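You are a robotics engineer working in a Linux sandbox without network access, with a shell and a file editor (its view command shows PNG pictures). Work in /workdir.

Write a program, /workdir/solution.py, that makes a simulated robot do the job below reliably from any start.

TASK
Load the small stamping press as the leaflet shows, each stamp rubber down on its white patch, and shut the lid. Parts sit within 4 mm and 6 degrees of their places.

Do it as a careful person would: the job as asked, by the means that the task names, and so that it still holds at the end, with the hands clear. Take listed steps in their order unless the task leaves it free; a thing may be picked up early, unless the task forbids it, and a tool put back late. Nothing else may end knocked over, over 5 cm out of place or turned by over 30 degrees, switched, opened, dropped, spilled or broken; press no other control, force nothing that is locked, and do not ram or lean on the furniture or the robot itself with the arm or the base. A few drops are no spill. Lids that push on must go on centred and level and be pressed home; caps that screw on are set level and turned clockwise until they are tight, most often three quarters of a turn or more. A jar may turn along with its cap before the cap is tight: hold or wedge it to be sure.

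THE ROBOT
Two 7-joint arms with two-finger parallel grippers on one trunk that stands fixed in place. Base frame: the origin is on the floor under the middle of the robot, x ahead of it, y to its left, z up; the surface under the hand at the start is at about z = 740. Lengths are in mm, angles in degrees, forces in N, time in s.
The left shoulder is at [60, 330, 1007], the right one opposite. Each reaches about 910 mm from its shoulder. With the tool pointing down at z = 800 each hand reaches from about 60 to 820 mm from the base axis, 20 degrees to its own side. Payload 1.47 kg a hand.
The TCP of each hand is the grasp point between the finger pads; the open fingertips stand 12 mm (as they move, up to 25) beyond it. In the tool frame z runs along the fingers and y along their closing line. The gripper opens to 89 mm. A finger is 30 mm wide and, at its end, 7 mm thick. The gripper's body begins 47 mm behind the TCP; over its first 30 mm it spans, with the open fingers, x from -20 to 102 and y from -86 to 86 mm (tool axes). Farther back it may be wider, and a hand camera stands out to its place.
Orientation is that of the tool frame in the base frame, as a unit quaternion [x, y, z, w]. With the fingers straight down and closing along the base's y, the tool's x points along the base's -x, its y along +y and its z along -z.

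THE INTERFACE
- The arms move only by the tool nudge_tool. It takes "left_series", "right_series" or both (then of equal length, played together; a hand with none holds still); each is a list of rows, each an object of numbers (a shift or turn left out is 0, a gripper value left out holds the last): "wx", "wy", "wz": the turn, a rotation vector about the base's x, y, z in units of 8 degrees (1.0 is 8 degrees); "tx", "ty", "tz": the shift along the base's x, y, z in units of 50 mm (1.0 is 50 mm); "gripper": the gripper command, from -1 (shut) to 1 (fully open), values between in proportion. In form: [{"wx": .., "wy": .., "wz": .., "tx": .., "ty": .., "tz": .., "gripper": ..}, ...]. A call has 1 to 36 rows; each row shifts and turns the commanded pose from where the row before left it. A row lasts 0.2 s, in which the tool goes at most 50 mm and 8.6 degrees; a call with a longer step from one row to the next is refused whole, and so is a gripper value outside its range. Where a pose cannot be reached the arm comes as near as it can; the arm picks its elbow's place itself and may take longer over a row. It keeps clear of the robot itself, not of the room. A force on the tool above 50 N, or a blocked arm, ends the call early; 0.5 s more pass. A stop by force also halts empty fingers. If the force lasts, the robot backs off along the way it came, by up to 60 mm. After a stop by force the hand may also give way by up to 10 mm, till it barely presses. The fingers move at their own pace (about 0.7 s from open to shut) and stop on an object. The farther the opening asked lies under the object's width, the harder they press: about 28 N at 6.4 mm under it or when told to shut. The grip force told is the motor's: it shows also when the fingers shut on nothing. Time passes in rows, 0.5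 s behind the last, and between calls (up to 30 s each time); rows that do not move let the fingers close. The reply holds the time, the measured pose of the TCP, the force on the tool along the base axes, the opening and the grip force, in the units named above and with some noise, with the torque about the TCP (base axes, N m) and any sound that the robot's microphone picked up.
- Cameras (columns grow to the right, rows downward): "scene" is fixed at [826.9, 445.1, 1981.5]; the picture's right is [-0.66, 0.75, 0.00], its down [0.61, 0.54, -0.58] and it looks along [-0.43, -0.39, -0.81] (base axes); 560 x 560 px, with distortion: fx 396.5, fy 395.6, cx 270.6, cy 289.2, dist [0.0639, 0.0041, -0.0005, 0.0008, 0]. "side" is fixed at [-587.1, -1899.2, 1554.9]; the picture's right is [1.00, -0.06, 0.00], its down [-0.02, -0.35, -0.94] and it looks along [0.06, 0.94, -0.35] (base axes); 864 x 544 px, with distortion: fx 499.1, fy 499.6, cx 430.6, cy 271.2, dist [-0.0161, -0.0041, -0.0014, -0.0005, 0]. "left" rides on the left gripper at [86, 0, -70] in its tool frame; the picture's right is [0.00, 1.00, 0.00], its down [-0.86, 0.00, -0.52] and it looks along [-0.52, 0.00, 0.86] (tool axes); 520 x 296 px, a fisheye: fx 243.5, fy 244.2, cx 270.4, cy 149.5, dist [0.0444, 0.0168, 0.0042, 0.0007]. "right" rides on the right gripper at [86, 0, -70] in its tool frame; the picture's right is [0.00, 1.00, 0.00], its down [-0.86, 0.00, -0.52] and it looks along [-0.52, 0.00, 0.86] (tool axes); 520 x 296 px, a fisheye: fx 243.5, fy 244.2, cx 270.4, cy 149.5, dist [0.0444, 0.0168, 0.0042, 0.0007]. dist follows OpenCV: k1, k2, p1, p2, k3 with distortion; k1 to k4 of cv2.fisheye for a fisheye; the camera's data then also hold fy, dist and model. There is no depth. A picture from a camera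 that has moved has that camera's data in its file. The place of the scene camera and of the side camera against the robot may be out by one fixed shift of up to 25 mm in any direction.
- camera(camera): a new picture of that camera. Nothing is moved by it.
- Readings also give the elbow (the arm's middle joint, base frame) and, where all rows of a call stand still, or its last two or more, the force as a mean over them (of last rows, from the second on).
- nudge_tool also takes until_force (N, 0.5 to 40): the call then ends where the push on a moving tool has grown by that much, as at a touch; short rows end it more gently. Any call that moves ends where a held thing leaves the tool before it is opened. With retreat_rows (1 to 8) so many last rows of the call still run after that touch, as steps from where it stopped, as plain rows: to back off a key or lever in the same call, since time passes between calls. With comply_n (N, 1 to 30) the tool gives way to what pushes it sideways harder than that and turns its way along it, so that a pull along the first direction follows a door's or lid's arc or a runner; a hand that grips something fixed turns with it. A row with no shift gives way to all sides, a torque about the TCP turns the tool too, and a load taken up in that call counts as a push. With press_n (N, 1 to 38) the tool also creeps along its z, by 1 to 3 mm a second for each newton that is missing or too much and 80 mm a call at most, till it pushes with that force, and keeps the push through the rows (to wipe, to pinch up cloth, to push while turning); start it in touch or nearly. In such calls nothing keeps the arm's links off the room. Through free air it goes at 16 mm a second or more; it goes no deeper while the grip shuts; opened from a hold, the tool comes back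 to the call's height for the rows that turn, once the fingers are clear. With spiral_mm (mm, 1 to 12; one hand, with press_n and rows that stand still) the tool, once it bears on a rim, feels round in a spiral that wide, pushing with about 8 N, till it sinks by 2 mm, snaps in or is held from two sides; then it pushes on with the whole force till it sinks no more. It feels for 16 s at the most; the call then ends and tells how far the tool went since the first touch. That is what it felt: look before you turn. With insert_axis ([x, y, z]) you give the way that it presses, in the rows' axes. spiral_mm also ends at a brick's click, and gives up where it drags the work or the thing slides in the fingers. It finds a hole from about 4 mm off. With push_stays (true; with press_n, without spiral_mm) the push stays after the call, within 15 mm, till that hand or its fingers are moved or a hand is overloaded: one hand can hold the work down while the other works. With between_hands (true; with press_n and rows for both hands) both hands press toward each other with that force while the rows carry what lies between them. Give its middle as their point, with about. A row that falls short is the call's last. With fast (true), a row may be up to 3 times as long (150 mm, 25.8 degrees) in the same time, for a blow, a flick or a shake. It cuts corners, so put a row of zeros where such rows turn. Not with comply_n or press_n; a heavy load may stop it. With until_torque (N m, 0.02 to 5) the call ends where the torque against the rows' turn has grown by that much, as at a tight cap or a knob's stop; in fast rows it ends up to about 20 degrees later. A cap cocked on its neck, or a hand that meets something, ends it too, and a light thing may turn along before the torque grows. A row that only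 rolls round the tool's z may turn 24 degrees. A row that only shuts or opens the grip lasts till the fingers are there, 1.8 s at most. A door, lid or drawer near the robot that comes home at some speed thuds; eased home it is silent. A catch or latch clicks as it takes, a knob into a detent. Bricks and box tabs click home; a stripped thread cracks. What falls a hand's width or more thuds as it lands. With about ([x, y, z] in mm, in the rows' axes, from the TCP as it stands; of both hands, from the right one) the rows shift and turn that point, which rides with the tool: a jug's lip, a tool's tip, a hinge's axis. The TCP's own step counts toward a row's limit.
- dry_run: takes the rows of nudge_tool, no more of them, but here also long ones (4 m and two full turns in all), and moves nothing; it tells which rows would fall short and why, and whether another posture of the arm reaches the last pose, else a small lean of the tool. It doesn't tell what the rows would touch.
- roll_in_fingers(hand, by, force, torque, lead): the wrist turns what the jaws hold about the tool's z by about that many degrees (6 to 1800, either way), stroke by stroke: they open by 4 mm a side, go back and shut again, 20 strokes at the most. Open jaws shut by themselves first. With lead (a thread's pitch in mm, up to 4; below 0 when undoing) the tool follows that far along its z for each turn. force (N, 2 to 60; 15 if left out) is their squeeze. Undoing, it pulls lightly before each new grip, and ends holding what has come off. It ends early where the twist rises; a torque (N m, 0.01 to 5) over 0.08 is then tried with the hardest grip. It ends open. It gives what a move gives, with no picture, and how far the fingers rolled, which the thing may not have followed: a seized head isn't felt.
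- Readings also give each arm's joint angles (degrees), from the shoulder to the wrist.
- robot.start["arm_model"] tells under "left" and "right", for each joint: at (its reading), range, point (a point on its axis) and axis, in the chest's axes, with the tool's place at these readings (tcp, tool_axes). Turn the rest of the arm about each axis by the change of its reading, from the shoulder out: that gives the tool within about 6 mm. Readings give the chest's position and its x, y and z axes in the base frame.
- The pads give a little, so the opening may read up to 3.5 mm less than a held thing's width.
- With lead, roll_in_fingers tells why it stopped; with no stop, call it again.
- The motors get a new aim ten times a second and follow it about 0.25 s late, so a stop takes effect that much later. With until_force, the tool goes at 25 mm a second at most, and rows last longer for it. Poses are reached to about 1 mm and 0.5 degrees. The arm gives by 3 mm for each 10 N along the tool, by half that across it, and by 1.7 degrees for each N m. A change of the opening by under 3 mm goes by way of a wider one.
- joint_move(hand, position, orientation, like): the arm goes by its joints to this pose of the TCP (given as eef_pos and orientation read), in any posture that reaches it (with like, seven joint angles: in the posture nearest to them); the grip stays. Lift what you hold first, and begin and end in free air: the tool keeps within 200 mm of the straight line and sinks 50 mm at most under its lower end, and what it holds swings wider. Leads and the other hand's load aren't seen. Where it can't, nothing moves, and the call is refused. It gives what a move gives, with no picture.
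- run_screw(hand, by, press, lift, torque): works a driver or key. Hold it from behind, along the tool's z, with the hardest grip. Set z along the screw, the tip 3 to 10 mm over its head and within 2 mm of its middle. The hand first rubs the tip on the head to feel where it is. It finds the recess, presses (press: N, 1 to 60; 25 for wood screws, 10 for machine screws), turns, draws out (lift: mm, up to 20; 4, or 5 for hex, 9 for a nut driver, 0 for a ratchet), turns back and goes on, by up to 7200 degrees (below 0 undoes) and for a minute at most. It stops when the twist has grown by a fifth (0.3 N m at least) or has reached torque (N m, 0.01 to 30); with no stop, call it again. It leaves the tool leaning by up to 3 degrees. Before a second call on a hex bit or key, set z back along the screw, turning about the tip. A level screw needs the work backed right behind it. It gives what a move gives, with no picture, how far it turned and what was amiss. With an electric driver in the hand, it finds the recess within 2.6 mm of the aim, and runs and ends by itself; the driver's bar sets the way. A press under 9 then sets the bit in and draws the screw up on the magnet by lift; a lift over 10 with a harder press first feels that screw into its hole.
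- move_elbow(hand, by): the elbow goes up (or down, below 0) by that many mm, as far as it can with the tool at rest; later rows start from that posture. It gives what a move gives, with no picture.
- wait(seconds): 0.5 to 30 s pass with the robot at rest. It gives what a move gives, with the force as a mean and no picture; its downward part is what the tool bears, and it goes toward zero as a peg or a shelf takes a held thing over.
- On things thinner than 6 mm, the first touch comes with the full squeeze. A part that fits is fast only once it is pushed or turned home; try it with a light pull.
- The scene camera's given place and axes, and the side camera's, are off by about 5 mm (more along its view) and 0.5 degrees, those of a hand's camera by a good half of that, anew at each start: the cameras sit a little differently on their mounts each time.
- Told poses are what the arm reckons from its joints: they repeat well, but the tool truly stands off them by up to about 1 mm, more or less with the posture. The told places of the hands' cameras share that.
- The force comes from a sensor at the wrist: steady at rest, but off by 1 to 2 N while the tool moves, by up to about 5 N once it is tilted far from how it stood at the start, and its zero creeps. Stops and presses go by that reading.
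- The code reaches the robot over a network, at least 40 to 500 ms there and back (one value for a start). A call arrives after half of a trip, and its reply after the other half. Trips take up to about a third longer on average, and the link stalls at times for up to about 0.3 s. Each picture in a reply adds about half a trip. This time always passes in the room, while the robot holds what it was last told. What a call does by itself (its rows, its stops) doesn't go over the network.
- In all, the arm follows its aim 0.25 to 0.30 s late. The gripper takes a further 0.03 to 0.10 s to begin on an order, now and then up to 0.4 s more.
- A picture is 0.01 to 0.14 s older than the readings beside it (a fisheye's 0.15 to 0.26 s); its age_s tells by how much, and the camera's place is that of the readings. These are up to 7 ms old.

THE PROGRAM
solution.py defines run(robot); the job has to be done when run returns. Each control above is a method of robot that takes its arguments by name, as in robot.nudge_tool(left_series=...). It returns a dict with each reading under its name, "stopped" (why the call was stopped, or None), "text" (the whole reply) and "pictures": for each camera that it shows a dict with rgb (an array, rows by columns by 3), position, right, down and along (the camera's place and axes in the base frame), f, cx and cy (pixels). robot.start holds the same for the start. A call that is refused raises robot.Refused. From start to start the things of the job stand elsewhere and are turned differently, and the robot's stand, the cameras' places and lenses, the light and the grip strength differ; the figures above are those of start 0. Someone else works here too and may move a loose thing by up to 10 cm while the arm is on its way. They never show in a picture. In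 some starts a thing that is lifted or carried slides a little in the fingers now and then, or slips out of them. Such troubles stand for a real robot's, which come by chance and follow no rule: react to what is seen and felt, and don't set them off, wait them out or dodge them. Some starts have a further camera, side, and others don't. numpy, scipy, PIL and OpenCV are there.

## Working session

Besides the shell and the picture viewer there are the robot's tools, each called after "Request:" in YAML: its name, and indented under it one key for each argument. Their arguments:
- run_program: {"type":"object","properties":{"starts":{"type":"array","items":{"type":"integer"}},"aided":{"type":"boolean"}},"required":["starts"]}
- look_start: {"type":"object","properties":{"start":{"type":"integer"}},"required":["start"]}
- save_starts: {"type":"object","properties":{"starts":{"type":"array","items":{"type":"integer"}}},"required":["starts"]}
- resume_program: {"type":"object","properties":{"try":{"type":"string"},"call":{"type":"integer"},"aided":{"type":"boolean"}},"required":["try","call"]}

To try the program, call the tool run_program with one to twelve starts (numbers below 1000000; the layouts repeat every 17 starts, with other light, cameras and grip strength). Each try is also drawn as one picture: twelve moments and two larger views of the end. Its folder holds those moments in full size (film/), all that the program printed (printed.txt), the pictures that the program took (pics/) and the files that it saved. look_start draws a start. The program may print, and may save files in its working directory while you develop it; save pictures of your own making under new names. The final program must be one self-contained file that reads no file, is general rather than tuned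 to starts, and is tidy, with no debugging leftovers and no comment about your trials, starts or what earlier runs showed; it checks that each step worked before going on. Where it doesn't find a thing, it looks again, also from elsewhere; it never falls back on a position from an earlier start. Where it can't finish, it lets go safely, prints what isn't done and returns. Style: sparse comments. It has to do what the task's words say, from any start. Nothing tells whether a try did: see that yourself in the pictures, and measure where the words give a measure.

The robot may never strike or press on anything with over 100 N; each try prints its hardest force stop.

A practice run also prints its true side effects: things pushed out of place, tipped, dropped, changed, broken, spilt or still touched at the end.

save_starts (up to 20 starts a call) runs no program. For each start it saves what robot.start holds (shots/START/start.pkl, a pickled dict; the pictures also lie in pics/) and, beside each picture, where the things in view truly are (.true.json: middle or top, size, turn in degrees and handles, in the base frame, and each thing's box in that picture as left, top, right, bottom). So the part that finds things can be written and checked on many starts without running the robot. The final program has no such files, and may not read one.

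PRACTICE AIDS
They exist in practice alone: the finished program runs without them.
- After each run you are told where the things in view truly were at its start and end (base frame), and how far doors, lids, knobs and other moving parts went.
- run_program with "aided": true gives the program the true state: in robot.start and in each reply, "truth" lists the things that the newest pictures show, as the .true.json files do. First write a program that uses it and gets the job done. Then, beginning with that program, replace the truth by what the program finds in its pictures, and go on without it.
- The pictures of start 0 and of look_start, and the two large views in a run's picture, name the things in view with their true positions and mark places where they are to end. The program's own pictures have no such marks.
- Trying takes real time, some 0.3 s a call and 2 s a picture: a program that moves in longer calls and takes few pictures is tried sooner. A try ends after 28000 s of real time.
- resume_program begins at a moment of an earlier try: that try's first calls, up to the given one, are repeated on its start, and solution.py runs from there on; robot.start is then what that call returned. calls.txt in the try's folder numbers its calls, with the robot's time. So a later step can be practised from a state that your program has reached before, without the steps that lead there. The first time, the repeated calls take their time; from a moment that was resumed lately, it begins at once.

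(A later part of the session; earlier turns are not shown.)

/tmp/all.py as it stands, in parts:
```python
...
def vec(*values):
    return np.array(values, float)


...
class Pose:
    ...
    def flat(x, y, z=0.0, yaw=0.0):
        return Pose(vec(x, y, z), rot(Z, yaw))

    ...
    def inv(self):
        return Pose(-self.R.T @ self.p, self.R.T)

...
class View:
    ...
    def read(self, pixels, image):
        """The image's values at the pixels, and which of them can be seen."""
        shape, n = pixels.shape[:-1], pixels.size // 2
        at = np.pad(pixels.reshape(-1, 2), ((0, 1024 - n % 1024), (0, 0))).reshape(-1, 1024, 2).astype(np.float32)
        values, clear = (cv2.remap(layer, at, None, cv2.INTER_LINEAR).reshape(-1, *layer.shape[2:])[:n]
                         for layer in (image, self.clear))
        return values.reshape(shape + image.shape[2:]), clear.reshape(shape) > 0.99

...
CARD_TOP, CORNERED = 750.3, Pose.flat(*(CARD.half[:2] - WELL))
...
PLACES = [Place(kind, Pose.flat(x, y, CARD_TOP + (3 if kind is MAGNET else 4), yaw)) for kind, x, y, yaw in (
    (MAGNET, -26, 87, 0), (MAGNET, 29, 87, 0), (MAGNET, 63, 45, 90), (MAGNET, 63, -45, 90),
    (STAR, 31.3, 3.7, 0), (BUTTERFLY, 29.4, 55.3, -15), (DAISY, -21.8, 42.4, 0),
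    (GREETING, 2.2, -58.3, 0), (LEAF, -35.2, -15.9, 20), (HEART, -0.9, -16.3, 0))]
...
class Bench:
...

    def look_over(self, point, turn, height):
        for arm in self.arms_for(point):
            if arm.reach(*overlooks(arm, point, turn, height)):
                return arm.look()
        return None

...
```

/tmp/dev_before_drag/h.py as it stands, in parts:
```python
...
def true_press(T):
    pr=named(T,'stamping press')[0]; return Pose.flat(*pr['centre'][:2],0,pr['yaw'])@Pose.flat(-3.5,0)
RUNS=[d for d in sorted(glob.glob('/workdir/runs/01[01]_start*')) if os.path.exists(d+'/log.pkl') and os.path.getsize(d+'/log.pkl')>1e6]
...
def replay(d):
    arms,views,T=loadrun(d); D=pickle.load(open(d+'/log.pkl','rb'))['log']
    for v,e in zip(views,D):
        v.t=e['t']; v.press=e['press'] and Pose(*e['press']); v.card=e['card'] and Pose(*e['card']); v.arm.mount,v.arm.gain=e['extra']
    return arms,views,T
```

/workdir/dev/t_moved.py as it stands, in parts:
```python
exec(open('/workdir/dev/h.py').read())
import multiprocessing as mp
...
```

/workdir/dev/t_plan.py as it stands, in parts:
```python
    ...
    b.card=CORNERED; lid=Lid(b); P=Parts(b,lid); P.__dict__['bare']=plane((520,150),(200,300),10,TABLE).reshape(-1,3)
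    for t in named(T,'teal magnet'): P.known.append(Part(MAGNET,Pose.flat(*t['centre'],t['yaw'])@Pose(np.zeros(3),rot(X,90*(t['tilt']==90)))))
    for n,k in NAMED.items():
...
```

```bash
cd /workdir; cat > /tmp/a.py <<'E'
import glob,re,numpy as np
R=[]
for f in sorted(glob.glob('runs/049*/trace.txt')+glob.glob('runs/054*/trace.txt')+glob.glob('runs/05[78]*/trace.txt')):
    L=open(f).read().split('\n'); end=[l for l in L if l.startswith('END')][0]
    if 'lid[-0.2]' not in end: continue
    te=[float(x) for x in re.findall(r'te([\d.]+)',end)]
    S=[l for l in L if ' sits ' in l]; t=S[-1].split()[0]; F=[l for l in S if l.split()[0]==t]
    m=[float(l.split()[4]) for l in F if 'magnet' in l.split('|')[0]]
    n=sum('sits a magnet' in l for l in S)
    if len(m)==4 and n==12: R+=list(zip(m,te))
    elif max(te)>2.6: print(f[5:17],m,te)
R=np.array(R); print(len(R),np.mean(R[:,1]-R[:,0]),np.std(R[:,1]-R[:,0]))
print(R[np.argsort(-R.max(1))][:24].tolist())
E
python3 /tmp/a.py; cat > /tmp/a.py <<'E'
exec(open('/workdir/dev/h.py').read())
arms,views,T=replay('/workdir/runs/058_start235')
last={}
for v in views:
    pr=[t for t in v.truth or [] if 'stamping press' in t['name']]
    if not pr or v.t<560: continue
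    P=Pose.flat(*pr[0]['centre'][:2],0,v.press.yaw)@Pose.flat(-3.5,0)
    ms=sorted([(P.inv@vec(*t['centre'])).round(1).tolist()[:2] for t in v.truth if 'teal magnet' in t['name'] and np.linalg.norm((P.inv@vec(*t['centre']))[:2])<110])
    if v.tag in('fill','shift','look_over'): print(round(v.t),v.tag,pr[0]['centre'],ms)
print([(CORNERED@p.pose).p for p in PLACES[:4]])
E
python3 /tmp/a.py
```

```text
054_start215 [0.45, 1.1, 1.2, 1.9] [1.6, 1.6, 3.5, 1.0]
057_start221 [2.7, 1.1, 1.6, 1.7] [3.4, 1.4, 1.6, 0.6]
058_start226 [2.5, 1.8, 1.5, 2.2] [3.1, 2.1, 2.9, 0.4]
124 0.21709677419354834 0.502172336106724
[[2.9, 4.1], [2.2, 3.0], [3.0, 2.5], [1.8, 2.8], [2.0, 2.7], [2.2, 2.5], [2.1, 2.5], [1.7, 2.4], [1.8, 2.3], [1.2, 2.2], [1.2, 2.2], [1.6, 2.2], [1.4, 2.2], [1.4, 2.1], [1.3, 2.1], [1.3, 2.0], [0.8, 2.0], [2.0, 1.9], [2.0, 1.3], [1.9, 1.4], [1.2, 1.9], [1.1, 1.9], [1.1, 1.9], [0.84, 1.8]]
600 shift [517.0, -57.0, 749.0] [[-43.9, 68.4]]
614 fill [517.0, -57.0, 749.0] [[-45.1, 69.3]]
644 shift [517.0, -57.0, 749.0] [[-45.1, 69.3], [11.9, 68.4]]
660 fill [517.0, -57.0, 749.0] [[-44.2, 69.0], [12.1, 69.3]]
688 shift [517.0, -57.0, 749.0] [[-44.3, 68.9], [12.1, 69.3], [45.5, 26.4]]
704 fill [517.0, -57.0, 749.0] [[-44.1, 69.0], [12.2, 69.3], [46.1, 28.2]]
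710 look_over [517.0, -57.0, 749.0] [[-44.2, 69.0], [12.2, 69.3], [46.1, 28.3]]
721 look_over [517.0, -57.0, 749.0] [[-44.2, 69.0], [12.2, 69.3], [46.1, 28.3]]
732 look_over [517.0, -57.0, 749.0] [[-44.2, 69.0], [12.2, 69.3], [46.1, 28.3]]
794 look_over [517.0, -57.0, 749.0] [[-44.2, 69.0], [12.2, 69.3], [46.1, 28.3]]
806 look_over [517.0, -57.0, 749.0] [[-44.2, 69.0], [12.2, 69.3], [46.1, 28.3]]
818 look_over [517.0, -57.0, 749.0] [[-44.2, 69.0], [12.2, 69.3], [46.1, 28.3]]
829 look_over [517.0, -57.0, 749.0] [[-44.2, 69.0], [12.2, 69.3], [46.1, 28.3]]
841 look_over [517.0, -57.0, 749.0] [[-44.2, 69.0], [12.2, 69.3], [46.1, 28.3]]
852 look_over [517.0, -57.0, 749.0] [[-44.2, 69.0], [12.2, 69.3], [46.1, 28.3]]
864 look_over [517.0, -57.0, 749.0] [[-44.2, 69.0], [12.2, 69.3], [46.1, 28.3]]
874 look_over [517.0, -57.0, 749.0] [[-44.2, 69.0], [12.2, 69.3], [46.1, 28.3]]
879 look_over [517.0, -57.0, 749.0] [[-44.2, 69.0], [12.2, 69.3], [46.1, 28.3]]
885 look_over [517.0, -57.0, 749.0] [[-44.1, 69.0], [12.2, 69.3], [46.1, 28.2]]
919 look_over [517.0, -57.0, 749.0] [[-44.2, 69.0], [13.1, 69.1], [46.1, 28.3]]
929 look_over [517.0, -57.0, 749.0] [[-44.2, 69.0], [13.1, 69.1], [46.1, 28.3]]
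1013 look_over [517.0, -57.0, 749.0] [[-44.2, 69.0], [13.1, 69.1], [46.1, 28.3]]
1040 shift [517.0, -57.0, 749.0] [[-43.7, 69.3], [13.6, 69.0], [46.2, 28.0], [46.4, -62.8]]
1056 fill [517.0, -57.0, 749.0] [[-44.0, 69.9], [13.0, 69.1], [46.9, -62.5], [47.0, 28.0]]
1061 look_over [517.0, -57.0, 749.0] [[-44.0, 69.9], [13.0, 69.1], [46.9, -62.5], [47.0, 28.1]]
1064 look_over [517.0, -57.0, 749.0] [[-44.0, 69.9], [13.0, 69.1], [46.9, -62.5], [47.0, 28.1]]
1097 shift [517.0, -57.0, 749.0] [[-43.9, 70.0], [13.1, 69.1], [46.8, -62.5], [47.0, 28.0]]
1111 fill [517.0, -57.0, 749.0] [[-43.9, 70.0], [13.1, 69.1], [46.8, -62.5], [47.0, 28.0]]
1145 shift [517.0, -57.0, 749.0] [[-43.9, 69.9], [13.1, 69.1], [46.8, -62.5], [47.0, 28.0]]
1158 fill [517.0, -57.0, 749.0] [[-43.9, 69.9], [13.9, 71.9], [46.8, -62.5], [47.0, 28.0]]
1197 shift [517.0, -57.0, 749.0] [[-43.9, 70.0], [14.0, 71.9], [46.8, -62.5], [47.0, 28.0]]
1211 fill [517.0, -57.0, 749.0] [[-44.0, 69.9], [13.9, 71.9], [46.9, -62.5], [47.0, 28.0]]
1260 fill [517.0, -57.0, 749.0] [[-43.9, 70.0], [14.0, 71.9], [46.8, -62.5], [47.0, 28.0]]
1304 shift [517.0, -57.0, 749.0] [[-43.8, 70.0], [14.0, 71.9], [46.8, -62.6], [47.0, 28.0]]
1318 fill [517.0, -57.0, 749.0] [[-44.0, 69.9], [13.8, 72.0], [46.9, -62.5], [47.0, 28.1]]
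1358 shift [517.0, -57.0, 749.0] [[-44.0, 69.9], [13.9, 72.0], [46.9, -62.5], [47.0, 28.0]]
1373 fill [517.0, -57.0, 749.0] [[-44.0, 69.9], [13.9, 71.9], [46.9, -62.5], [47.0, 28.0]]
1406 shift [517.0, -57.0, 749.0] [[-43.9, 70.0], [14.0, 71.9], [46.8, -62.5], [47.0, 28.0]]
1420 fill [517.0, -57.0, 749.0] [[-43.9, 70.0], [13.9, 71.9], [46.8, -62.5], [47.0, 28.0]]
1425 look_over [517.0, -57.0, 749.0] [[-43.9, 70.0], [13.9, 71.9], [46.8, -62.5], [47.0, 28.0]]
1428 look_over [517.0, -57.0, 749.0] [[-43.9, 69.9], [13.9, 71.9], [46.8, -62.5], [47.0, 28.0]]
1432 look_over [517.0, -57.0, 749.0] [[-43.9, 69.9], [13.9, 71.9], [46.8, -62.5], [47.0, 28.0]]
1438 look_over [517.0, -57.0, 749.0] [[-43.9, 70.0], [14.0, 71.9], [46.8, -62.5], [47.0, 28.0]]
1488 look_over [517.0, -57.0, 749.0] [[-43.9, 69.9], [13.9, 71.9], [46.0, 28.3], [46.8, -62.5]]
[array([-44. ,  69. , 753.3]), array([ 11. ,  69. , 753.3]), array([ 45. ,  27. , 753.3]), array([ 45. , -63. , 753.3])]
```

```bash
cd /workdir && ls && ls dev && cat mk.sh final.sh && wc -l dev/p*.py && cat dev/p3c.py
```

```text
dev
final.sh
mk.sh
pics
runs
shots
show_truth.py
solution.py
start0
v
base.py
e1.py
e2.py
e3.py
e4.py
e5.py
e6.py
e7.py
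e8.py
e9.py
ed.py
errs.py
final_v1.py
h.py
j2.py
judge.py
lay.py
lint.py
off.py
p1.py
p2.py
p2a.py
p2c.py
p2d.py
p2e.py
p3.py
p3b.py
p3c.py
r0.py
r_drag.py
r_x.py
sheet.py
t_bias.py
t_cal.py
t_close.py
t_drift.py
t_hover.py
t_hover2.py
t_moved.py
t_pick.py
t_plan.py
ut.py
x1.py
x2.py
x3.py
x_drop.py
cd /workdir; cat dev/p1.py dev/p2a.py dev/p2.py dev/p2c.py dev/p2d.py dev/p2e.py dev/p3*.py "$@" > solution.py; python3 -m pyflakes solution.py 2>/dev/null | head; python3 -c "import ast;ast.parse(open('solution.py').read())"
cd /workdir; cat dev/p1.py dev/p2a.py dev/p2.py dev/p2c.py dev/p2d.py dev/p2e.py dev/p3*.py | grep -v '^ *TRACE(' > solution.py; python3 -c "import ast;ast.parse(open('solution.py').read())"; wc -l solution.py
   457 dev/p1.py
   279 dev/p2.py
    43 dev/p2a.py
   211 dev/p2c.py
    59 dev/p2d.py
   140 dev/p2e.py
   401 dev/p3.py
   117 dev/p3b.py
   456 dev/p3c.py
  2163 total


# ---------------------------------------------------------------- the magnets and stamps

class Parts:
    def __init__(self, bench, lid):
        self.bench, self.lid = bench, lid
        self.known, self.placed, self.mistaken, self.last_seen = [], bench.placed, [], {}
        for view in bench.overview:
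            if view.arm is bench.left:
                self.spot(view, view.onto(view.centre, TABLE), 320)
        self.board = np.median([part.pose.p for part in self.known if part.kind is not MAGNET] or [np.zeros(3)], 0)
        pointed = [part for part in self.known if part.kind in (HEART, BUTTERFLY)]
        if pointed:
            self.last_seen = dict.fromkeys(KINDS, max(pointed, key=lambda p: p.score).pose)
        for part in self.known:
            part.pose = self.as_before(part.kind, part.pose)
        TRACE("known", bench.left, [(p.kind.name[2:7], round(p.score, 2), *p.pose.p[:2].round().tolist()) for p in self.known])

    # what lies where

    def as_before(self, kind, pose):
        """Of the poses that look the same, the one that keeps a stamp's top side."""
        return kind.like(pose, self.last_seen.get(kind, pose))

    def loose(self, kind=None):
        return [part for part in self.known if part not in self.placed.values() and kind in (None, part.kind)]

    def goal(self, place):
        return self.bench.press @ self.bench.card @ place.pose

    def aside(self, place):
        """A magnet comes down this far beside its place, so as not to land on the card, and then slides up to it."""
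        return self.bench.press.R @ np.abs(place.pose.R[:, 1]) * 3 * (place.kind is MAGNET)

    def in_well(self, point):
        return (np.abs(self.bench.press.inv @ point)[:2] < FRAME).all()

    def from_lid(self, points):
        return np.min([Column(box.corners()).beside(points) for box in self.bench.lid_boxes(OPEN)], 0)

    def covered(self, part, margin=2.0):
        on_lid = part.pose.p[2] > RIM + 2
        return not on_lid and self.from_lid(part.corners()).min() < margin

    def columns(self, without=None):
        """What the fingers have to keep clear of."""
        press = self.bench.press
        boxes = [Box(press @ Pose.flat(*(side * (FRAME + WELL) / 2), RIM - 8), (*np.where(side, 8, FRAME), 8))
                 for side in np.r_[np.eye(2), -np.eye(2)]]
        boxes += [self.bench.room["tray"], *(self.bench.lid_boxes(OPEN) if self.bench.lid_angle == OPEN else ())]
        return [Column(thing.corners()) for thing in boxes + self.known if thing and thing is not without]

    def look_alike(self, kind, points):
        """Whether the points meet the leaflet's pictures, the napkins or the lid's teal tab."""
        tab = self.bench.lid_boxes(self.bench.lid_angle)[1] if kind is MAGNET else None
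        boxes = self.bench.room["leaflet"], self.bench.room["tray"], tab
        return any(box.distance(points).min() < 2 for box in boxes if box)

    def spot(self, view, near, radius):
        """Notes the missing parts that the view shows."""
        near = np.r_[near[:2], TABLE + 8]
        for kind in dict.fromkeys(place.kind for place in PLACES if place not in self.placed):
            for score, pose in kind.spot(view, near, radius, 1.75)[:10]:
                if self.look_alike(kind, np.linspace(pose.p + 4 * Z, view.camera().p, 150)):
                    continue
                if any(k is kind and np.linalg.norm(pose.p - p) < 12 for k, p in self.mistaken):
                    continue
                rivals = [part for part in self.known if part.pose.gap(pose)[0] < 16]
                if all(score > part.score for part in rivals):
                    self.known = [part for part in self.known if part not in rivals]
                    self.known.append(Part(kind, self.as_before(kind, pose), score))
        for kind in KINDS:
            for part in sorted(self.loose(kind), key=lambda p: -p.score)[6 if kind is MAGNET else 2:]:
                self.known.remove(part)

    def look_around(self, point, turn=180):
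        view = self.bench.look_over(point, turn, 260)
        if view is not None:
            self.spot(view, point, 230)
            TRACE("around", view.arm, point[:2], [(p.kind.name[2:7], round(p.score, 2), *p.pose.p[:2].round().tolist()) for p in self.loose() if p.score < 1])

    def close_views(self, part, turn):
        """Two pictures from either side of the part."""
        point, options = part.pose.p, []
        for rank, arm in enumerate(self.bench.arms_for(point)):
            for lean, flip in itertools.product((0, 20, 35), (0, 180)):
                if not options or min(option[0] for option in options) > 2 * rank + lean / 20:
                    R = outward(arm, point, lean) @ rot(Z, part.pose.yaw + turn + flip) @ DOWN
                    tools = [Pose(point + R @ vec(-22, side, -75), R) for side in (-45, 45)]
                    tools = [tool + Z * max(0, RIM + 14 - (tool @ finger_points(89))[:, 2].min()) for tool in tools]
                    plan = arm.plan(tools, 89)
                    if plan:
                        options.append((plan[0] + 2 * rank + lean / 20, arm, plan[1], tools))
        if not options:
            return None
        _, arm, q, tools = min(options, key=lambda option: option[0])
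        arm.travel(tools[0], q)
        first = arm.look()
        arm.follow(tools[1])
        return [first, arm.look()]

    def inspect(self, part):
        """Measures the part and its neighbours from close by; forgets what is not there."""
        for turn in (0, 50, -70):
            views, tray = self.close_views(part, turn), self.bench.room["tray"]
            if views and self.in_well(part.pose.p):
                self.bench.track_press(views[1])
            if views and tray and tray.distance(part.pose.p) < 50:
                self.bench.room["tray"] = fit_tray(views, [tray.pose])
            found = views and locate(views, part.kind, part.pose, 30)
            TRACE("inspect", views and views[0].arm, part.kind.name, found and (found[0].p, round(found[0].yaw), found[0].R[2], round(found[1], 2)))
            if found:
                break
        if not found or self.look_alike(part.kind, found[0].p) or any(
                other.pose.gap(found[0])[0] < 6 for other in self.placed.values() if other is not part):
            self.known.remove(part)
            return False
        part.blocked = part.blocked if part.pose.gap(found[0])[0] < 5 else ()
        part.pose, part.score = levelled(found[0]), 1.0
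        for other in self.loose():
            if other is not part and other.score < 1 and other.pose.gap(part.pose)[0] < 65:
                found = locate(views, other.kind, other.pose, 15)
                if found and found[0].gap(part.pose)[0] > 6:
                    other.pose, other.score = levelled(found[0]), 1.0
                elif other.score < 0.7:
                    self.known.remove(other)
        return True

    def find(self, kind):
        """A loose part of that kind, freshly measured."""
        def promise(part):
            return part.score >= 0.65, not self.covered(part, 20), self.in_well(part.pose.p), part.score

        rounds = [self.bench.press.p]
        rounds += [vec(x, y, 0) for x, y in ((620, 220), (580, 430), (420, 280), (720, 60), (430, 20))]
        spots, self.mistaken = [*rounds, "lid", vec(740, 380, 0), vec(560, -220, 0), "again", *rounds], []
        for step in range(40):
            if self.loose(kind):
                part = max(self.loose(kind), key=promise)
                likely = part.score > 0.65
                if self.inspect(part):
                    return part
                self.mistaken.append((kind, part.pose.p))
                if likely:
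                    self.look_around(part.pose.p)
            elif not spots:
                break
            elif not isinstance(spot := spots.pop(0), str):
                self.look_around(spot, 180 if step % 2 else 110)
            elif spot == "lid":
                self.uncover()
            else:
                self.mistaken = []
        raise Trouble(f"{kind.name} is not to be found")

    @cached_property
    def bare(self):
        """The edge of the stamps' board hardly shows, so all around the stamps is left out."""
        points = plane((530, 150), (250, 350), 5, TABLE)
        off_board = np.linalg.norm(points - self.board, axis=-1) > 240
        return points[off_board & np.any([plain(view, points) for view in self.bench.overview], 0)]

    def clearings(self, near):
        """Free spots of the bench, the nearest first."""
        room = [Column(box.corners()) for box in self.bench.room.values() if box] + self.columns()
        gaps = [column.beside(self.bare) for column in room] + [self.from_lid(self.bare) - 10]
        spots = self.bare[np.min(gaps, 0) > 50]
        spots = spots[np.argsort(np.linalg.norm((spots - near)[:, :2], axis=1))]
        for _ in range(14):
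            if len(spots):
                yield spots[0]
                spots = spots[np.linalg.norm(spots - spots[0], axis=1) > 70]

    # moving one part

    def plan(self, part, goals, grips=None):
        """The handiest way to bring the part to one of the goals, or None. The fingers swing wide as they let go."""
        columns, options, best = self.columns(part), [], (np.inf, None)
        if part.pose.p[2] > RIM + 2:
            columns = [column for column in columns if column.top > part.pose.p[2]]
        for grip in grips or part.grips():
            fingers, take = finger_points(grip.width + 5), part.pose @ grip.tool
            spare = min([9] + [column.distance(take @ fingers) for column in columns])
            risk = 15 * part.risk(take @ fingers)
            for goal in goals if spare > -0.5 else ():
                gap, swing = (min([9] + [column.distance(goal @ grip.tool @ points) for column in columns])
                              for points in (fingers, finger_points(grip.width + 14)))
                if gap > 0:
                    cost = (grip.cost + risk + max(0, 5 - spare) / 2 + max(0, 2 - gap) + max(0, 1 - swing)
                            + abs(part.pose.gap(goal)[1]) / 360)
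                    opening = grip.width + 5 + np.clip(2 * spare - 3, 0, 0 if part.blocked else 4)
                    options.append((cost, grip, goal, opening))
        for cost, grip, goal, opening in sorted(options, key=lambda option: option[0]):
            if cost > best[0] - 0.3:
                break
            take, put, height = part.pose @ grip.tool, goal @ grip.tool, self.carry_height(part.pose.p, goal.p)
            for rank, arm in enumerate(self.bench.arms_for(part.pose.p)):
                plan = arm.plan([take + Z * 40, take, *carried(take, put, grip, height), put, put + Z * 45], opening)
                if plan and cost + plan[0] + rank < best[0]:
                    best = cost + plan[0] + rank, Move(arm, plan[1], grip, goal, opening, height)
        return best[1]

    def carry_height(self, start, end):
        """As low as the way allows."""
        tall = [box for box in self.bench.room.values() if box and box.top > LID_TOP + 6]
        for height in (max(783, start[2] + 15), 835):
            way = np.linspace(np.r_[start[:2], height], np.r_[end[:2], height], 30)
            if all(d.min() >= min(42, d[0] - 2, d[-1] - 2) for d in (box.distance(way) for box in tall)):
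                return height
        return 900

    @staticmethod
    def refit(view, part):
        """The part's pose in one picture, or None if it is not about where it was."""
        pose, share = fit_marks([view], part.pose, part.kind.marks, (4, 4, 0, 0, 0, 4), (5, 3, 2))
        TRACE("refit", view.arm, part.kind.name, share, *part.pose.gap(pose))
        return pose if share > 0.5 else None

    def pick(self, part, move):
        """Returns the tool's pose at the grip."""
        arm, grip, take = move.arm, move.grip, part.pose @ move.grip.tool
        arm.grip(move.opening)
        arm.travel(take + Z * 40, move.q)
        view = arm.look()
        with_press = self.in_well(part.pose.p) and self.bench.track_press(view)
        pose = self.refit(view, part)
        part.doubted = not part.doubted and (pose is None or part.pose.gap(pose)[0] > 3.5)
        if part.doubted:
            raise Miss(f"{part.kind.name} is no longer there")
        if with_press and pose:
            take = pose @ grip.tool
        arm.follow(take + Z * 20, speed=60)
        arm.trim(take + Z * 20)
        if arm.follow(take + Z * 9, speed=12, guard=2) or arm.touch(-Z * 18, speed=5) is not None:
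            floor = arm.pose.p[2] + part.kind.tip_gap - take.p[2]
        else:
            floor = 0.0
        TRACE("down", arm, floor, grip.width, move.opening, grip.cost)
        if floor < 4.5:
            take += Z * min(max(floor, -1.5), floor / 2 + 1)
            arm.follow(take, speed=15)
            if -4.5 < arm.grip(0) - grip.width < 2.5:
                arm.loaded = True
                TRACE("held", arm)
                return take
            arm.grip(move.opening)
        part.blocked += (take @ finger_points(move.opening),)
        arm.follow(arm.aim + Z * 45, speed=60)
        raise Miss(f"the fingers got no hold of {part.kind.name}")

    def hold_check(self, part, move, stop):
        arm = move.arm
        if stop or arm.opening < move.grip.width - 5:
            TRACE("lost", arm, stop)
            last = arm.pose @ move.grip.tool.inv
            part.pose = Pose.flat(*last.p[:2], TABLE + 8, last.yaw)
            self.last_seen[part.kind], arm.loaded = part.pose, arm.opening >= move.grip.width - 5
            arm.let_go()
            raise Miss(f"{part.kind.name} slipped from the fingers")

    def set_down(self, part, move, put, unsure, aside=0.0):
        """Lets the part go where it touches down. Returns False, still holding it, if it touches much too early."""
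        arm = move.arm
        if arm.follow(put + aside + Z * unsure, speed=15, guard=2) and arm.opening > move.grip.width - 5:
            return False
        for force in (1.5, 2.5, 3.5):
            arm.touch(Z * (put.p[2] - 5 - arm.aim.p[2]), speed=3, force=force)
            if arm.pose.p[2] < put.p[2] + 1.2:
                break
        TRACE("landed", arm, arm.force)
        if np.any(aside):
            arm.follow(arm.aim + (put.p - arm.aim.p) * (1, 1, 0), speed=3, guard=2)
        TRACE("put", arm, arm.pose.p - put.p, arm.force)
        self.hold_check(part, move, None)
        part.pose, part.blocked = Pose(arm.pose.p, put.R) @ move.grip.tool.inv, ()
        self.last_seen[part.kind] = part.pose
        arm.grip(arm.opening + 5)
        arm.loaded = False
        arm.follow(arm.aim + Z * 12, speed=20)
        arm.follow(arm.aim + Z * 38, speed=100)
        return True

    def shift(self, part, move, aside=0.0):
        """Within the well, one picture places both the part and the press, so that its errors cancel."""
        arm, grip, in_press = move.arm, move.grip, self.in_well(move.goal.p)
        relative, brought = self.bench.press.inv @ move.goal, not self.in_well(part.pose.p)
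        take, put = self.pick(part, move), move.goal @ grip.tool
        lifted, hover = carried(take, put, grip, move.height)
        self.hold_check(part, move, arm.follow(take + Z * 8, speed=20, guard=15))
        self.hold_check(part, move, arm.follow(lifted, hover, speed=120))
        free = True
        if in_press:
            if brought:
                free = self.bench.track_press(arm.look()) and move.goal.gap(self.bench.press @ relative)[0] < 15
            TRACE("hover", arm, free)
            put = self.bench.press @ relative @ grip.tool
        if free:
            self.hold_check(part, move, arm.follow(put + aside + Z * 20, speed=40))
            arm.trim(put + aside + Z * 20)
            if self.set_down(part, move, put, 6 if in_press else 14, aside):
                part.pose.p[2] = move.goal.p[2] if in_press else part.pose.p[2]
                return
        self.hold_check(part, move, arm.follow(hover, lifted, speed=120))
        if not self.set_down(part, move, take, 6):
            arm.let_go()
        self.bench.see_press()
        raise Miss(f"the place for {part.kind.name} was not free")

    # moving parts out of awkward places

    def set_aside(self, part, near, suits=lambda moved: True):
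        for spot in self.clearings(near):
            lying = rot(Z, part.pose.yaw) @ rot(X, 90 * np.sign(part.pose.R[2, 1]) * part.on_side)
            goals = [Pose(spot + Z * (6 if part.on_side else 4), rot(Z, turn) @ lying) for turn in (0, 90, -90)]
            move = self.plan(part, goals, part.grips(by_the_end=True))
            if move and suits(move.goal):
                self.shift(part, move)
                return True
        return False

    def topple(self, part):
        """Tips a magnet that lies on its side so far that it falls flat when let go."""
        side = np.sign(part.pose.R[2, 1])
        for spot in self.clearings(part.pose.p):
            goals = [Pose(spot + Z * 7.5, rot(Z, yaw) @ rot(X, side * 35)) for yaw in range(0, 360, 45)]
            move = not part.blocked and self.plan(part, goals, [part.grip(90 + 90 * side, 0, -10)])
            if move:
                self.shift(part, move)
                part.pose = Pose.flat(*part.pose.p[:2], part.pose.p[2] - 3.5, part.pose.yaw)
                return True
        return self.set_aside(part, vec(480, 250, 0))

    def drag(self, part):
        """Draws a part that cannot be gripped nearer and away from what hems it in."""
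        def freedom(shift):
            corners = part.corners() + shift
            gaps = [box.distance(corners).min() for box in self.bench.room.values() if box]
            gaps += [column.beside(corners).min() for column in self.columns(part)]
            return min(60, *gaps) - np.linalg.norm(corners[0] - self.bench.arms_for(corners[0])[0].chain.shoulder) / 2

        shift, press = max((rot(Z, turn) @ X * 35 for turn in range(0, 360, 30)), key=freedom), self.bench.press
        self.bench.slide(press.inv @ part.pose.p, part.corners()[:, 2].max(), press.R.T @ shift)
        part.pose += shift

    def uncover(self):
        """Moves away what lies under the open lid."""
        hidden = [part.pose.p for part in self.loose() if self.covered(part, 30)]
        point = np.mean(hidden or [self.bench.lid_boxes(OPEN)[1].pose.p], 0)
        with suppress(Miss), self.lid.raised(point):
            self.mistaken = []
            self.look_around(point)
            self.look_around(self.bench.lid_frame(OPEN) @ (0.75 * TAB), 150)
            for _ in range(10):
                hidden = [part for part in self.loose() if self.covered(part, 30)]
                if not hidden:
                    break
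                part = max(hidden, key=lambda p: (-len(p.blocked), p.score))
                with suppress(Miss):
                    if self.inspect(part) and self.covered(part, 30) and not self.set_aside(part, part.pose.p):
                        self.known.remove(part)
                        self.mistaken.append((part.kind, part.pose.p))

    # the places

    def sits(self, part, place, within):
        """Measured both from the card and from the press."""
        card, goal = self.bench.press @ self.bench.card, self.goal(place)
        distance, turn = np.abs([true.gap(part.kind.like(part.pose, true))
                                 for true in (card @ place.pose, self.bench.press @ CORNERED @ place.pose)]).max(0)
        over_card = Box(card + Z * CARD_TOP, (*CARD.half[:2], 20))
        overlap = -over_card.distance(part.corners()).min() if part.kind is MAGNET else 0
        TRACE("sits", None, part.kind.name, distance, turn, part.pose.p[2] - goal.p[2], overlap)
        return (distance < within and turn < 1.5 * within and overlap < 1.8
                and not part.tilted and abs(part.pose.p[2] - goal.p[2]) < 3)

    def check(self, view, part, place, within):
        pose = self.refit(view, part)
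        part.pose = pose or part.pose
        return (pose and self.sits(part, place, within)) or (self.inspect(part) and self.sits(part, place, within))

    def fill(self, place):
        for attempt in range(12):
            try:
                part = self.find(place.kind)
                turns = (0, 180) if place.kind is MAGNET else (0,)
                goals = [self.goal(place) @ Pose.flat(0, 0, 0, turn) for turn in turns]
                awkward = self.covered(part) or part.on_side or part.tilted or part.blocked
                move = not awkward and self.plan(part, goals)
                if move:
                    self.shift(part, move, self.aside(place))
                    view = move.arm.look()
                    self.bench.track_press(view)
                    if self.check(view, part, place, min(2.7 + 0.15 * attempt, 3.3)):
                        self.placed[place] = part
                        return
                elif not self.covered(part) and (self.topple(part) if part.on_side else self.relay(part, goals)):
                    continue
                elif self.covered(part, 30):
                    self.uncover()
                else:
                    self.drag(part)
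            except Miss:
                TRACE("miss", None, str(sys.exc_info()[1]))
                continue
        raise Trouble(f"{place.kind.name} cannot be brought to its place")

    def relay(self, part, goals):
        """Puts the part where it can be gripped anew, perhaps by the other hand."""
        def suits(pose):
            known, self.known = self.known, [other for other in self.known if other is not part]
            move, self.known = self.plan(Part(part.kind, pose), goals), known
            return move is not None

        return self.set_aside(part, vec(460, (part.pose.p[1] + goals[0].p[1]) / 2, 0), suits)

    def load(self, places):
        for within in (3.0, 3.2, 3.4, 3.7):
            for place in places:
                if place not in self.placed:
                    self.fill(place)
            view = self.bench.see_press()
            for place, part in list(self.placed.items()):
                if not self.check(view, part, place, within):
                    del self.placed[place]
            if len(self.placed) == len(places):
                return
        raise Trouble("the parts do not stay in their places")


def run(robot):
    bench = Bench(robot)
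    lid = Lid(bench)
    steps = ["opening the lid", "foam pad", "grid sheet", "card", "magnets", "stamps", "shutting the lid"]
    TRACE("start", bench)
    try:
        bench.survey()
        sheets = Sheets(bench)
        lid.turn_to(OPEN)
        steps.pop(0)
        for sheet in (PAD, GRID, CARD):
            sheets.load(sheet)
            steps.pop(0)
        parts = Parts(bench, lid)
        parts.load(PLACES[:4])
        sheets.corner_card(2.2)
        steps.pop(0)
        parts.load(PLACES)
        steps.pop(0)
        lid.turn_to(0.0)
        print("The press is loaded and shut.")
    except (Trouble, robot.Refused) as trouble:
        print(f"Not done: {', '.join(steps)} ({trouble}).")
    for arm in (bench.left, bench.right):
        with suppress(Trouble, robot.Refused):
            arm.let_go()
```

```bash
cd /workdir && cat dev/p2e.py dev/ed.py dev/x3.py
```

```text
# ---------------------------------------------------------------- where the small parts go and how they are held

CARD_TOP, CORNERED = 750.3, Pose.flat(*(CARD.half[:2] - WELL))
HINGE, LID_TOP, OPEN, RAISED = vec(96, 0, 759), 766.0, 178.0, 45.0
TAB, TAB_HALF = vec(-194, 0, 2.8), (7, 24, 4)


@dataclass(eq=False)
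class Place:
    """Where a part belongs, measured from the middle of the card."""
    kind: Kind
    pose: Pose


PLACES = [Place(kind, Pose.flat(x, y, CARD_TOP + (3 if kind is MAGNET else 4), yaw)) for kind, x, y, yaw in (
    (MAGNET, -26, 87, 0), (MAGNET, 29, 87, 0), (MAGNET, 63, 45, 90), (MAGNET, 63, -45, 90),
    (STAR, 31.3, 3.7, 0), (BUTTERFLY, 29.4, 55.3, -15), (DAISY, -21.8, 42.4, 0),
    (GREETING, 2.2, -58.3, 0), (LEAF, -35.2, -15.9, 20), (HEART, -0.9, -16.3, 0))]
KINDS = list(dict.fromkeys(place.kind for place in PLACES))


class Column:
    """The room in and under a convex body."""

    def __init__(self, corners):
        self.sides, self.top = ConvexHull(corners[:, :2]).equations, corners[:, 2].max()

    def beside(self, points):
        return (points[..., :2] @ self.sides[:, :2].T + self.sides[:, 2]).max(-1)

    def distance(self, points):
        return np.maximum(self.beside(points), points[..., 2] - self.top).min()


@cache
def finger_points(opening):
    rings = [(x, y * thick, up) for up, thick in ((0, 7), (5, 7), (11, 13), (18, 13), (30, 16))
             for x in range(-15, 16, 3) for y in (0, 0.5, 1)]
    return np.array([(x, s * (opening / 2 + y), tip_reach(opening) - up) for x, y, up in rings for s in (-1, 1)])


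def lowest_corner(R, opening):
    """The point between the fingertips' lowest corners, in the tool frame."""
    return np.r_[-np.sign(R[2, :2].round(1)) * (15, opening / 2 + 7), tip_reach(opening)]


@dataclass
class Grip:
    tool: Pose
    width: float
    cost: float


@dataclass(eq=False)
class Part:
    kind: Kind
    pose: Pose
    score: float = 1.0
    blocked: tuple = ()
    doubted: bool = False

    @property
    def on_side(self):
        return abs(self.pose.R[2, 1]) > 0.7

    @property
    def tilted(self):
        return np.abs(self.pose.R[2]).max() < cos(3)

    def corners(self, pose=None):
        return (pose or self.pose) @ np.array([(*xy, z) for xy in self.kind.shape for z in (-4, 4)])

    def grip(self, closing, lean=0.0, offset=0.0):
        """The fingers close along that direction, lean about it and end a little above the part's foot."""
        resting = Pose(np.zeros(3), rot(X, 90 * np.sign(self.pose.R[2, 1]) * self.on_side))
        corners, level = self.corners(resting), rot(Z, closing - 90)
        R, span = level @ rot(Y, lean) @ DOWN, corners @ level[:, 1]
        corner = lowest_corner(R, np.ptp(span))
        p = level @ vec(offset, (span.max() + span.min()) / 2, 0) - R @ (corner * (min(1, abs(lean) / 35), 1, 1))
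        p[2] = corners[:, 2].min() + self.kind.tip_gap - R[2] @ corner
        usual = closing % 180 in ((90,) if self.kind is MAGNET else self.kind.grips)
        cost = abs(lean) / 12 + abs(offset) / 9 + (0 if usual else 2)
        return Grip(resting.inv @ Pose(p, R), round(np.ptp(span)), cost)

    def grips(self, by_the_end=False):
        def ways(closing):
            length = np.ptp(self.corners(Pose.flat(0, 0, 0, -closing))[:, 1])
            others = [(0, 9), (15, 0), (30, 0), (42, 0)]
            if by_the_end:
                others += [(0, length / 2 + 8), (0, length / 4 + 9), (30, length / 2 - 5), (30, 5 - length / 2)]
            return [(0, 0)] + [(s * lean, s * offset) for lean, offset in others for s in (-1, 1)]

        closings = {*self.kind.grips, 0} if by_the_end else self.kind.grips
        return [self.grip(closing + turn, *way) for closing in closings for turn in (0, 180) for way in ways(closing)]

    def risk(self, fingers):
        """How likely fingers at those points are stopped by an unseen straight step that stopped the earlier ones."""
        def stopped(points):
            low = points[points[:, 2] < self.corners()[:, 2].min() + 9]
            beyond = (low @ sides).max(0, initial=-np.inf) - (self.corners() @ sides).max(0)
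            return ramp(beyond - np.arange(0, 18, 1.5)[:, None], -1.5, 1)

        if not self.blocked:
            return 0.0
        sides = np.array([rot(Z, turn) @ X for turn in range(0, 360, 10)]).T
        weight = np.prod([stopped(points) + 0.003 for points in self.blocked], 0)
        return (weight * stopped(fingers)).sum() / weight.sum()


@dataclass
class Move:
    arm: Arm
    q: np.ndarray
    grip: Grip
    goal: Pose
    opening: float
    height: float


def carried(take, put, grip, height):
    """Tool poses for a carry with the part's middle at that height."""
    return [tool + Z * (height - (tool @ grip.tool.inv).p[2]) for tool in (take, put)]


def levelled(pose):
    """Takes a slight tilt for an error of measurement."""
    up = pose.R[:, np.abs(pose.R[2]).argmax()]
    axis = np.cross(up * np.sign(up[2]), Z)
    return pose if np.linalg.norm(axis) > sin(7) else Pose(pose.p, rot(axis, np.degrees(1)) @ pose.R)


def plain(view, points):
    """Where a level grid of 5 mm shows nothing but bare table, mat or board for 45 mm around."""
    looks = cv2.GaussianBlur(np.dstack([view.hue, 0.3 * view.logs.mean(2)]), (0, 0), 1.5)
    values, seen = view.sample(points, looks)
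    disc = cv2.getStructuringElement(cv2.MORPH_ELLIPSE, (19, 19))
    even = (cv2.morphologyEx(values, cv2.MORPH_GRADIENT, disc) < 0.14).all(-1)
    return even & (cv2.erode(np.uint8(seen), disc) > 0) & (view.sample(points, grey(view))[0] < 0.5)
def sub(f,*pairs):
    p=f'/workdir/dev/{f}.py'; s=open(p).read()
    for a,b in zip(pairs[::2],pairs[1::2]):
        assert s.count(a)==1,(f,s.count(a),a); s=s.replace(a,b)
    open(p,'w').write(s)


import pickle, traceback, sys
OUT=open('trace.txt','w')
def say(*a): print(*a,file=OUT,flush=True)
LOG=[]; WATCH=['']; B=[None]; SEEN={}; EV=[]
_look=Arm.look
def look(self):
    v=_look(self); b=B[0]
    LOG.append(dict(tag=traceback.extract_stack(limit=3)[1].name,t=self.state['t'],side=self.side,pic=self.state['pictures'][self.side],tool=(v.tool.p,v.tool.R),opening=v.opening,truth=self.state.get('truth'),extra=(self.mount.copy(),self.gain.copy()),press=b.press and (b.press.p,b.press.R),card=b.card and (b.card.p,b.card.R)))
    return v
Arm.look=look
_call=Arm._call
def call(self,control,**a):
    try: r=_call(self,control,**a)
    except self.robot.Refused as e:
        say('REFUSED',control,str(e)[:150]); raise
    for w in ('heard','leant'):
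        for l in r['text'].split('\n'):
            if w in l: say(f"{self.state['t']:.0f} NOTE",control,l[:100])
    if r['stopped'] and 'until_force' not in a: say(f"{self.state['t']:.0f} STOP",control,r['stopped'][:120])
    return r
Arm._call=call
np.set_printoptions(suppress=True,precision=1,linewidth=200)
def fmt(x):
    if isinstance(x,(float,np.floating)): return f'{x:.2f}' if abs(x)<1 else f'{x:.1f}'
    if isinstance(x,str): return x[:50]
    if isinstance(x,tuple): return ' '.join(fmt(y) for y in x)
    return str(x)
def TRACE(tag,arm,*a):
    if tag=='start': B[0]=arm; return
    st=B[0].left.state; out=''
    if arm: out=f" {arm.side[0]} o{arm.opening}"
    if tag in ('pinch','out','hover','side','floor','ladder','card','slide','held','put','lost','sits','swing') and st.get('truth'):
        pr=[t for t in st['truth'] if 'stamping press' in t['name']]
        P=Pose.flat(*pr[0]['centre'][:2],0,pr[0]['yaw'])@Pose.flat(-3.5,0) if pr else B[0].press
        for t in st['truth']:
            if 'size' not in t: continue
            key=(t['name'],tuple(t['centre']))
            if key not in SEEN and len(SEEN) and 'board' not in t['name']:
                if tag in('held','hover','out','pinch','put') and arm and 'press' not in t['name']: out+=f" |{t['name'][:6]} hand{arm.pose.inv@vec(*t['centre'])} y{wrap(t['yaw']-arm.pose.yaw,180):.0f} t{t['tilt']}"
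                else: out+=f" |{t['name'][:6]} {P.inv@vec(*t['centre'])} y{wrap(t['yaw']-P.yaw):.0f} t{t['tilt']}"
        for t in st['truth']: SEEN[(t['name'],tuple(t['centre']))]=1
    if tag in ('miss','lost','slid'): EV.append(f"{st['t']:.0f}{tag}")
    say(f"{st['t']:.0f} {tag}",*[fmt(x) for x in a],out)
_run=run
def judge(robot):
    T={}
    for e in LOG[-1:]+[dict(truth=robot.camera(camera='scene').get('truth'))]:
        T={}
        for t in e['truth'] or []: 'size' in t and T.setdefault((t['name'],tuple(t['centre'])),t)
        lid=[t['now'] for t in e['truth'] or [] if 'now' in t]
    T=list(T.values()); pr=[t for t in T if 'stamping press' in t['name']]
    if not pr: return ''
    P=Pose.flat(*pr[0]['centre'][:2],0,B[0].press.yaw)@Pose.flat(-3.5,0); out=[]
    for n,goal,sym,tl in [('foam',Pose.flat(0,0,746),180,None),('grid',Pose.flat(0,0,749),180,0),('lilac',CORNERED+Z*750,360,0)]+[('teal' if pl.kind is MAGNET else pl.kind.name.split()[1],CORNERED@pl.pose@Pose.flat(0,1.53*(pl.kind is STAR),0,180),180 if pl.kind is MAGNET else 360,0 if pl.kind is MAGNET else 180) for pl in PLACES]:
        g=P@goal; c=[t for t in T if n in t['name']]
        if not c: out.append(n[:2]+'?'); continue
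        t=min(c,key=lambda t:np.linalg.norm(g.p-t['centre'])); d=np.linalg.norm(g.p-t['centre']); a=wrap(t['yaw']-g.yaw,sym)
        out.append(f"{n[:2]}{d:.1f}"+(f"/y{a:.0f}" if abs(a)>2 else '')+(f"/t{t['tilt']}" if tl is not None and abs(t['tilt']-tl)>1 else ''))
    return ' '.join(out)+f' lid{lid}'
def run(robot):
    try: _run(robot)
    finally:
        pickle.dump(dict(log=LOG,truth=robot.start.get('truth') or []),open('log.pkl','wb'))
        b=B[0]; r=judge(robot) if robot.start.get('truth') and b.press else ''
        print(r,' '.join(EV[:12])); say('END',r)
```

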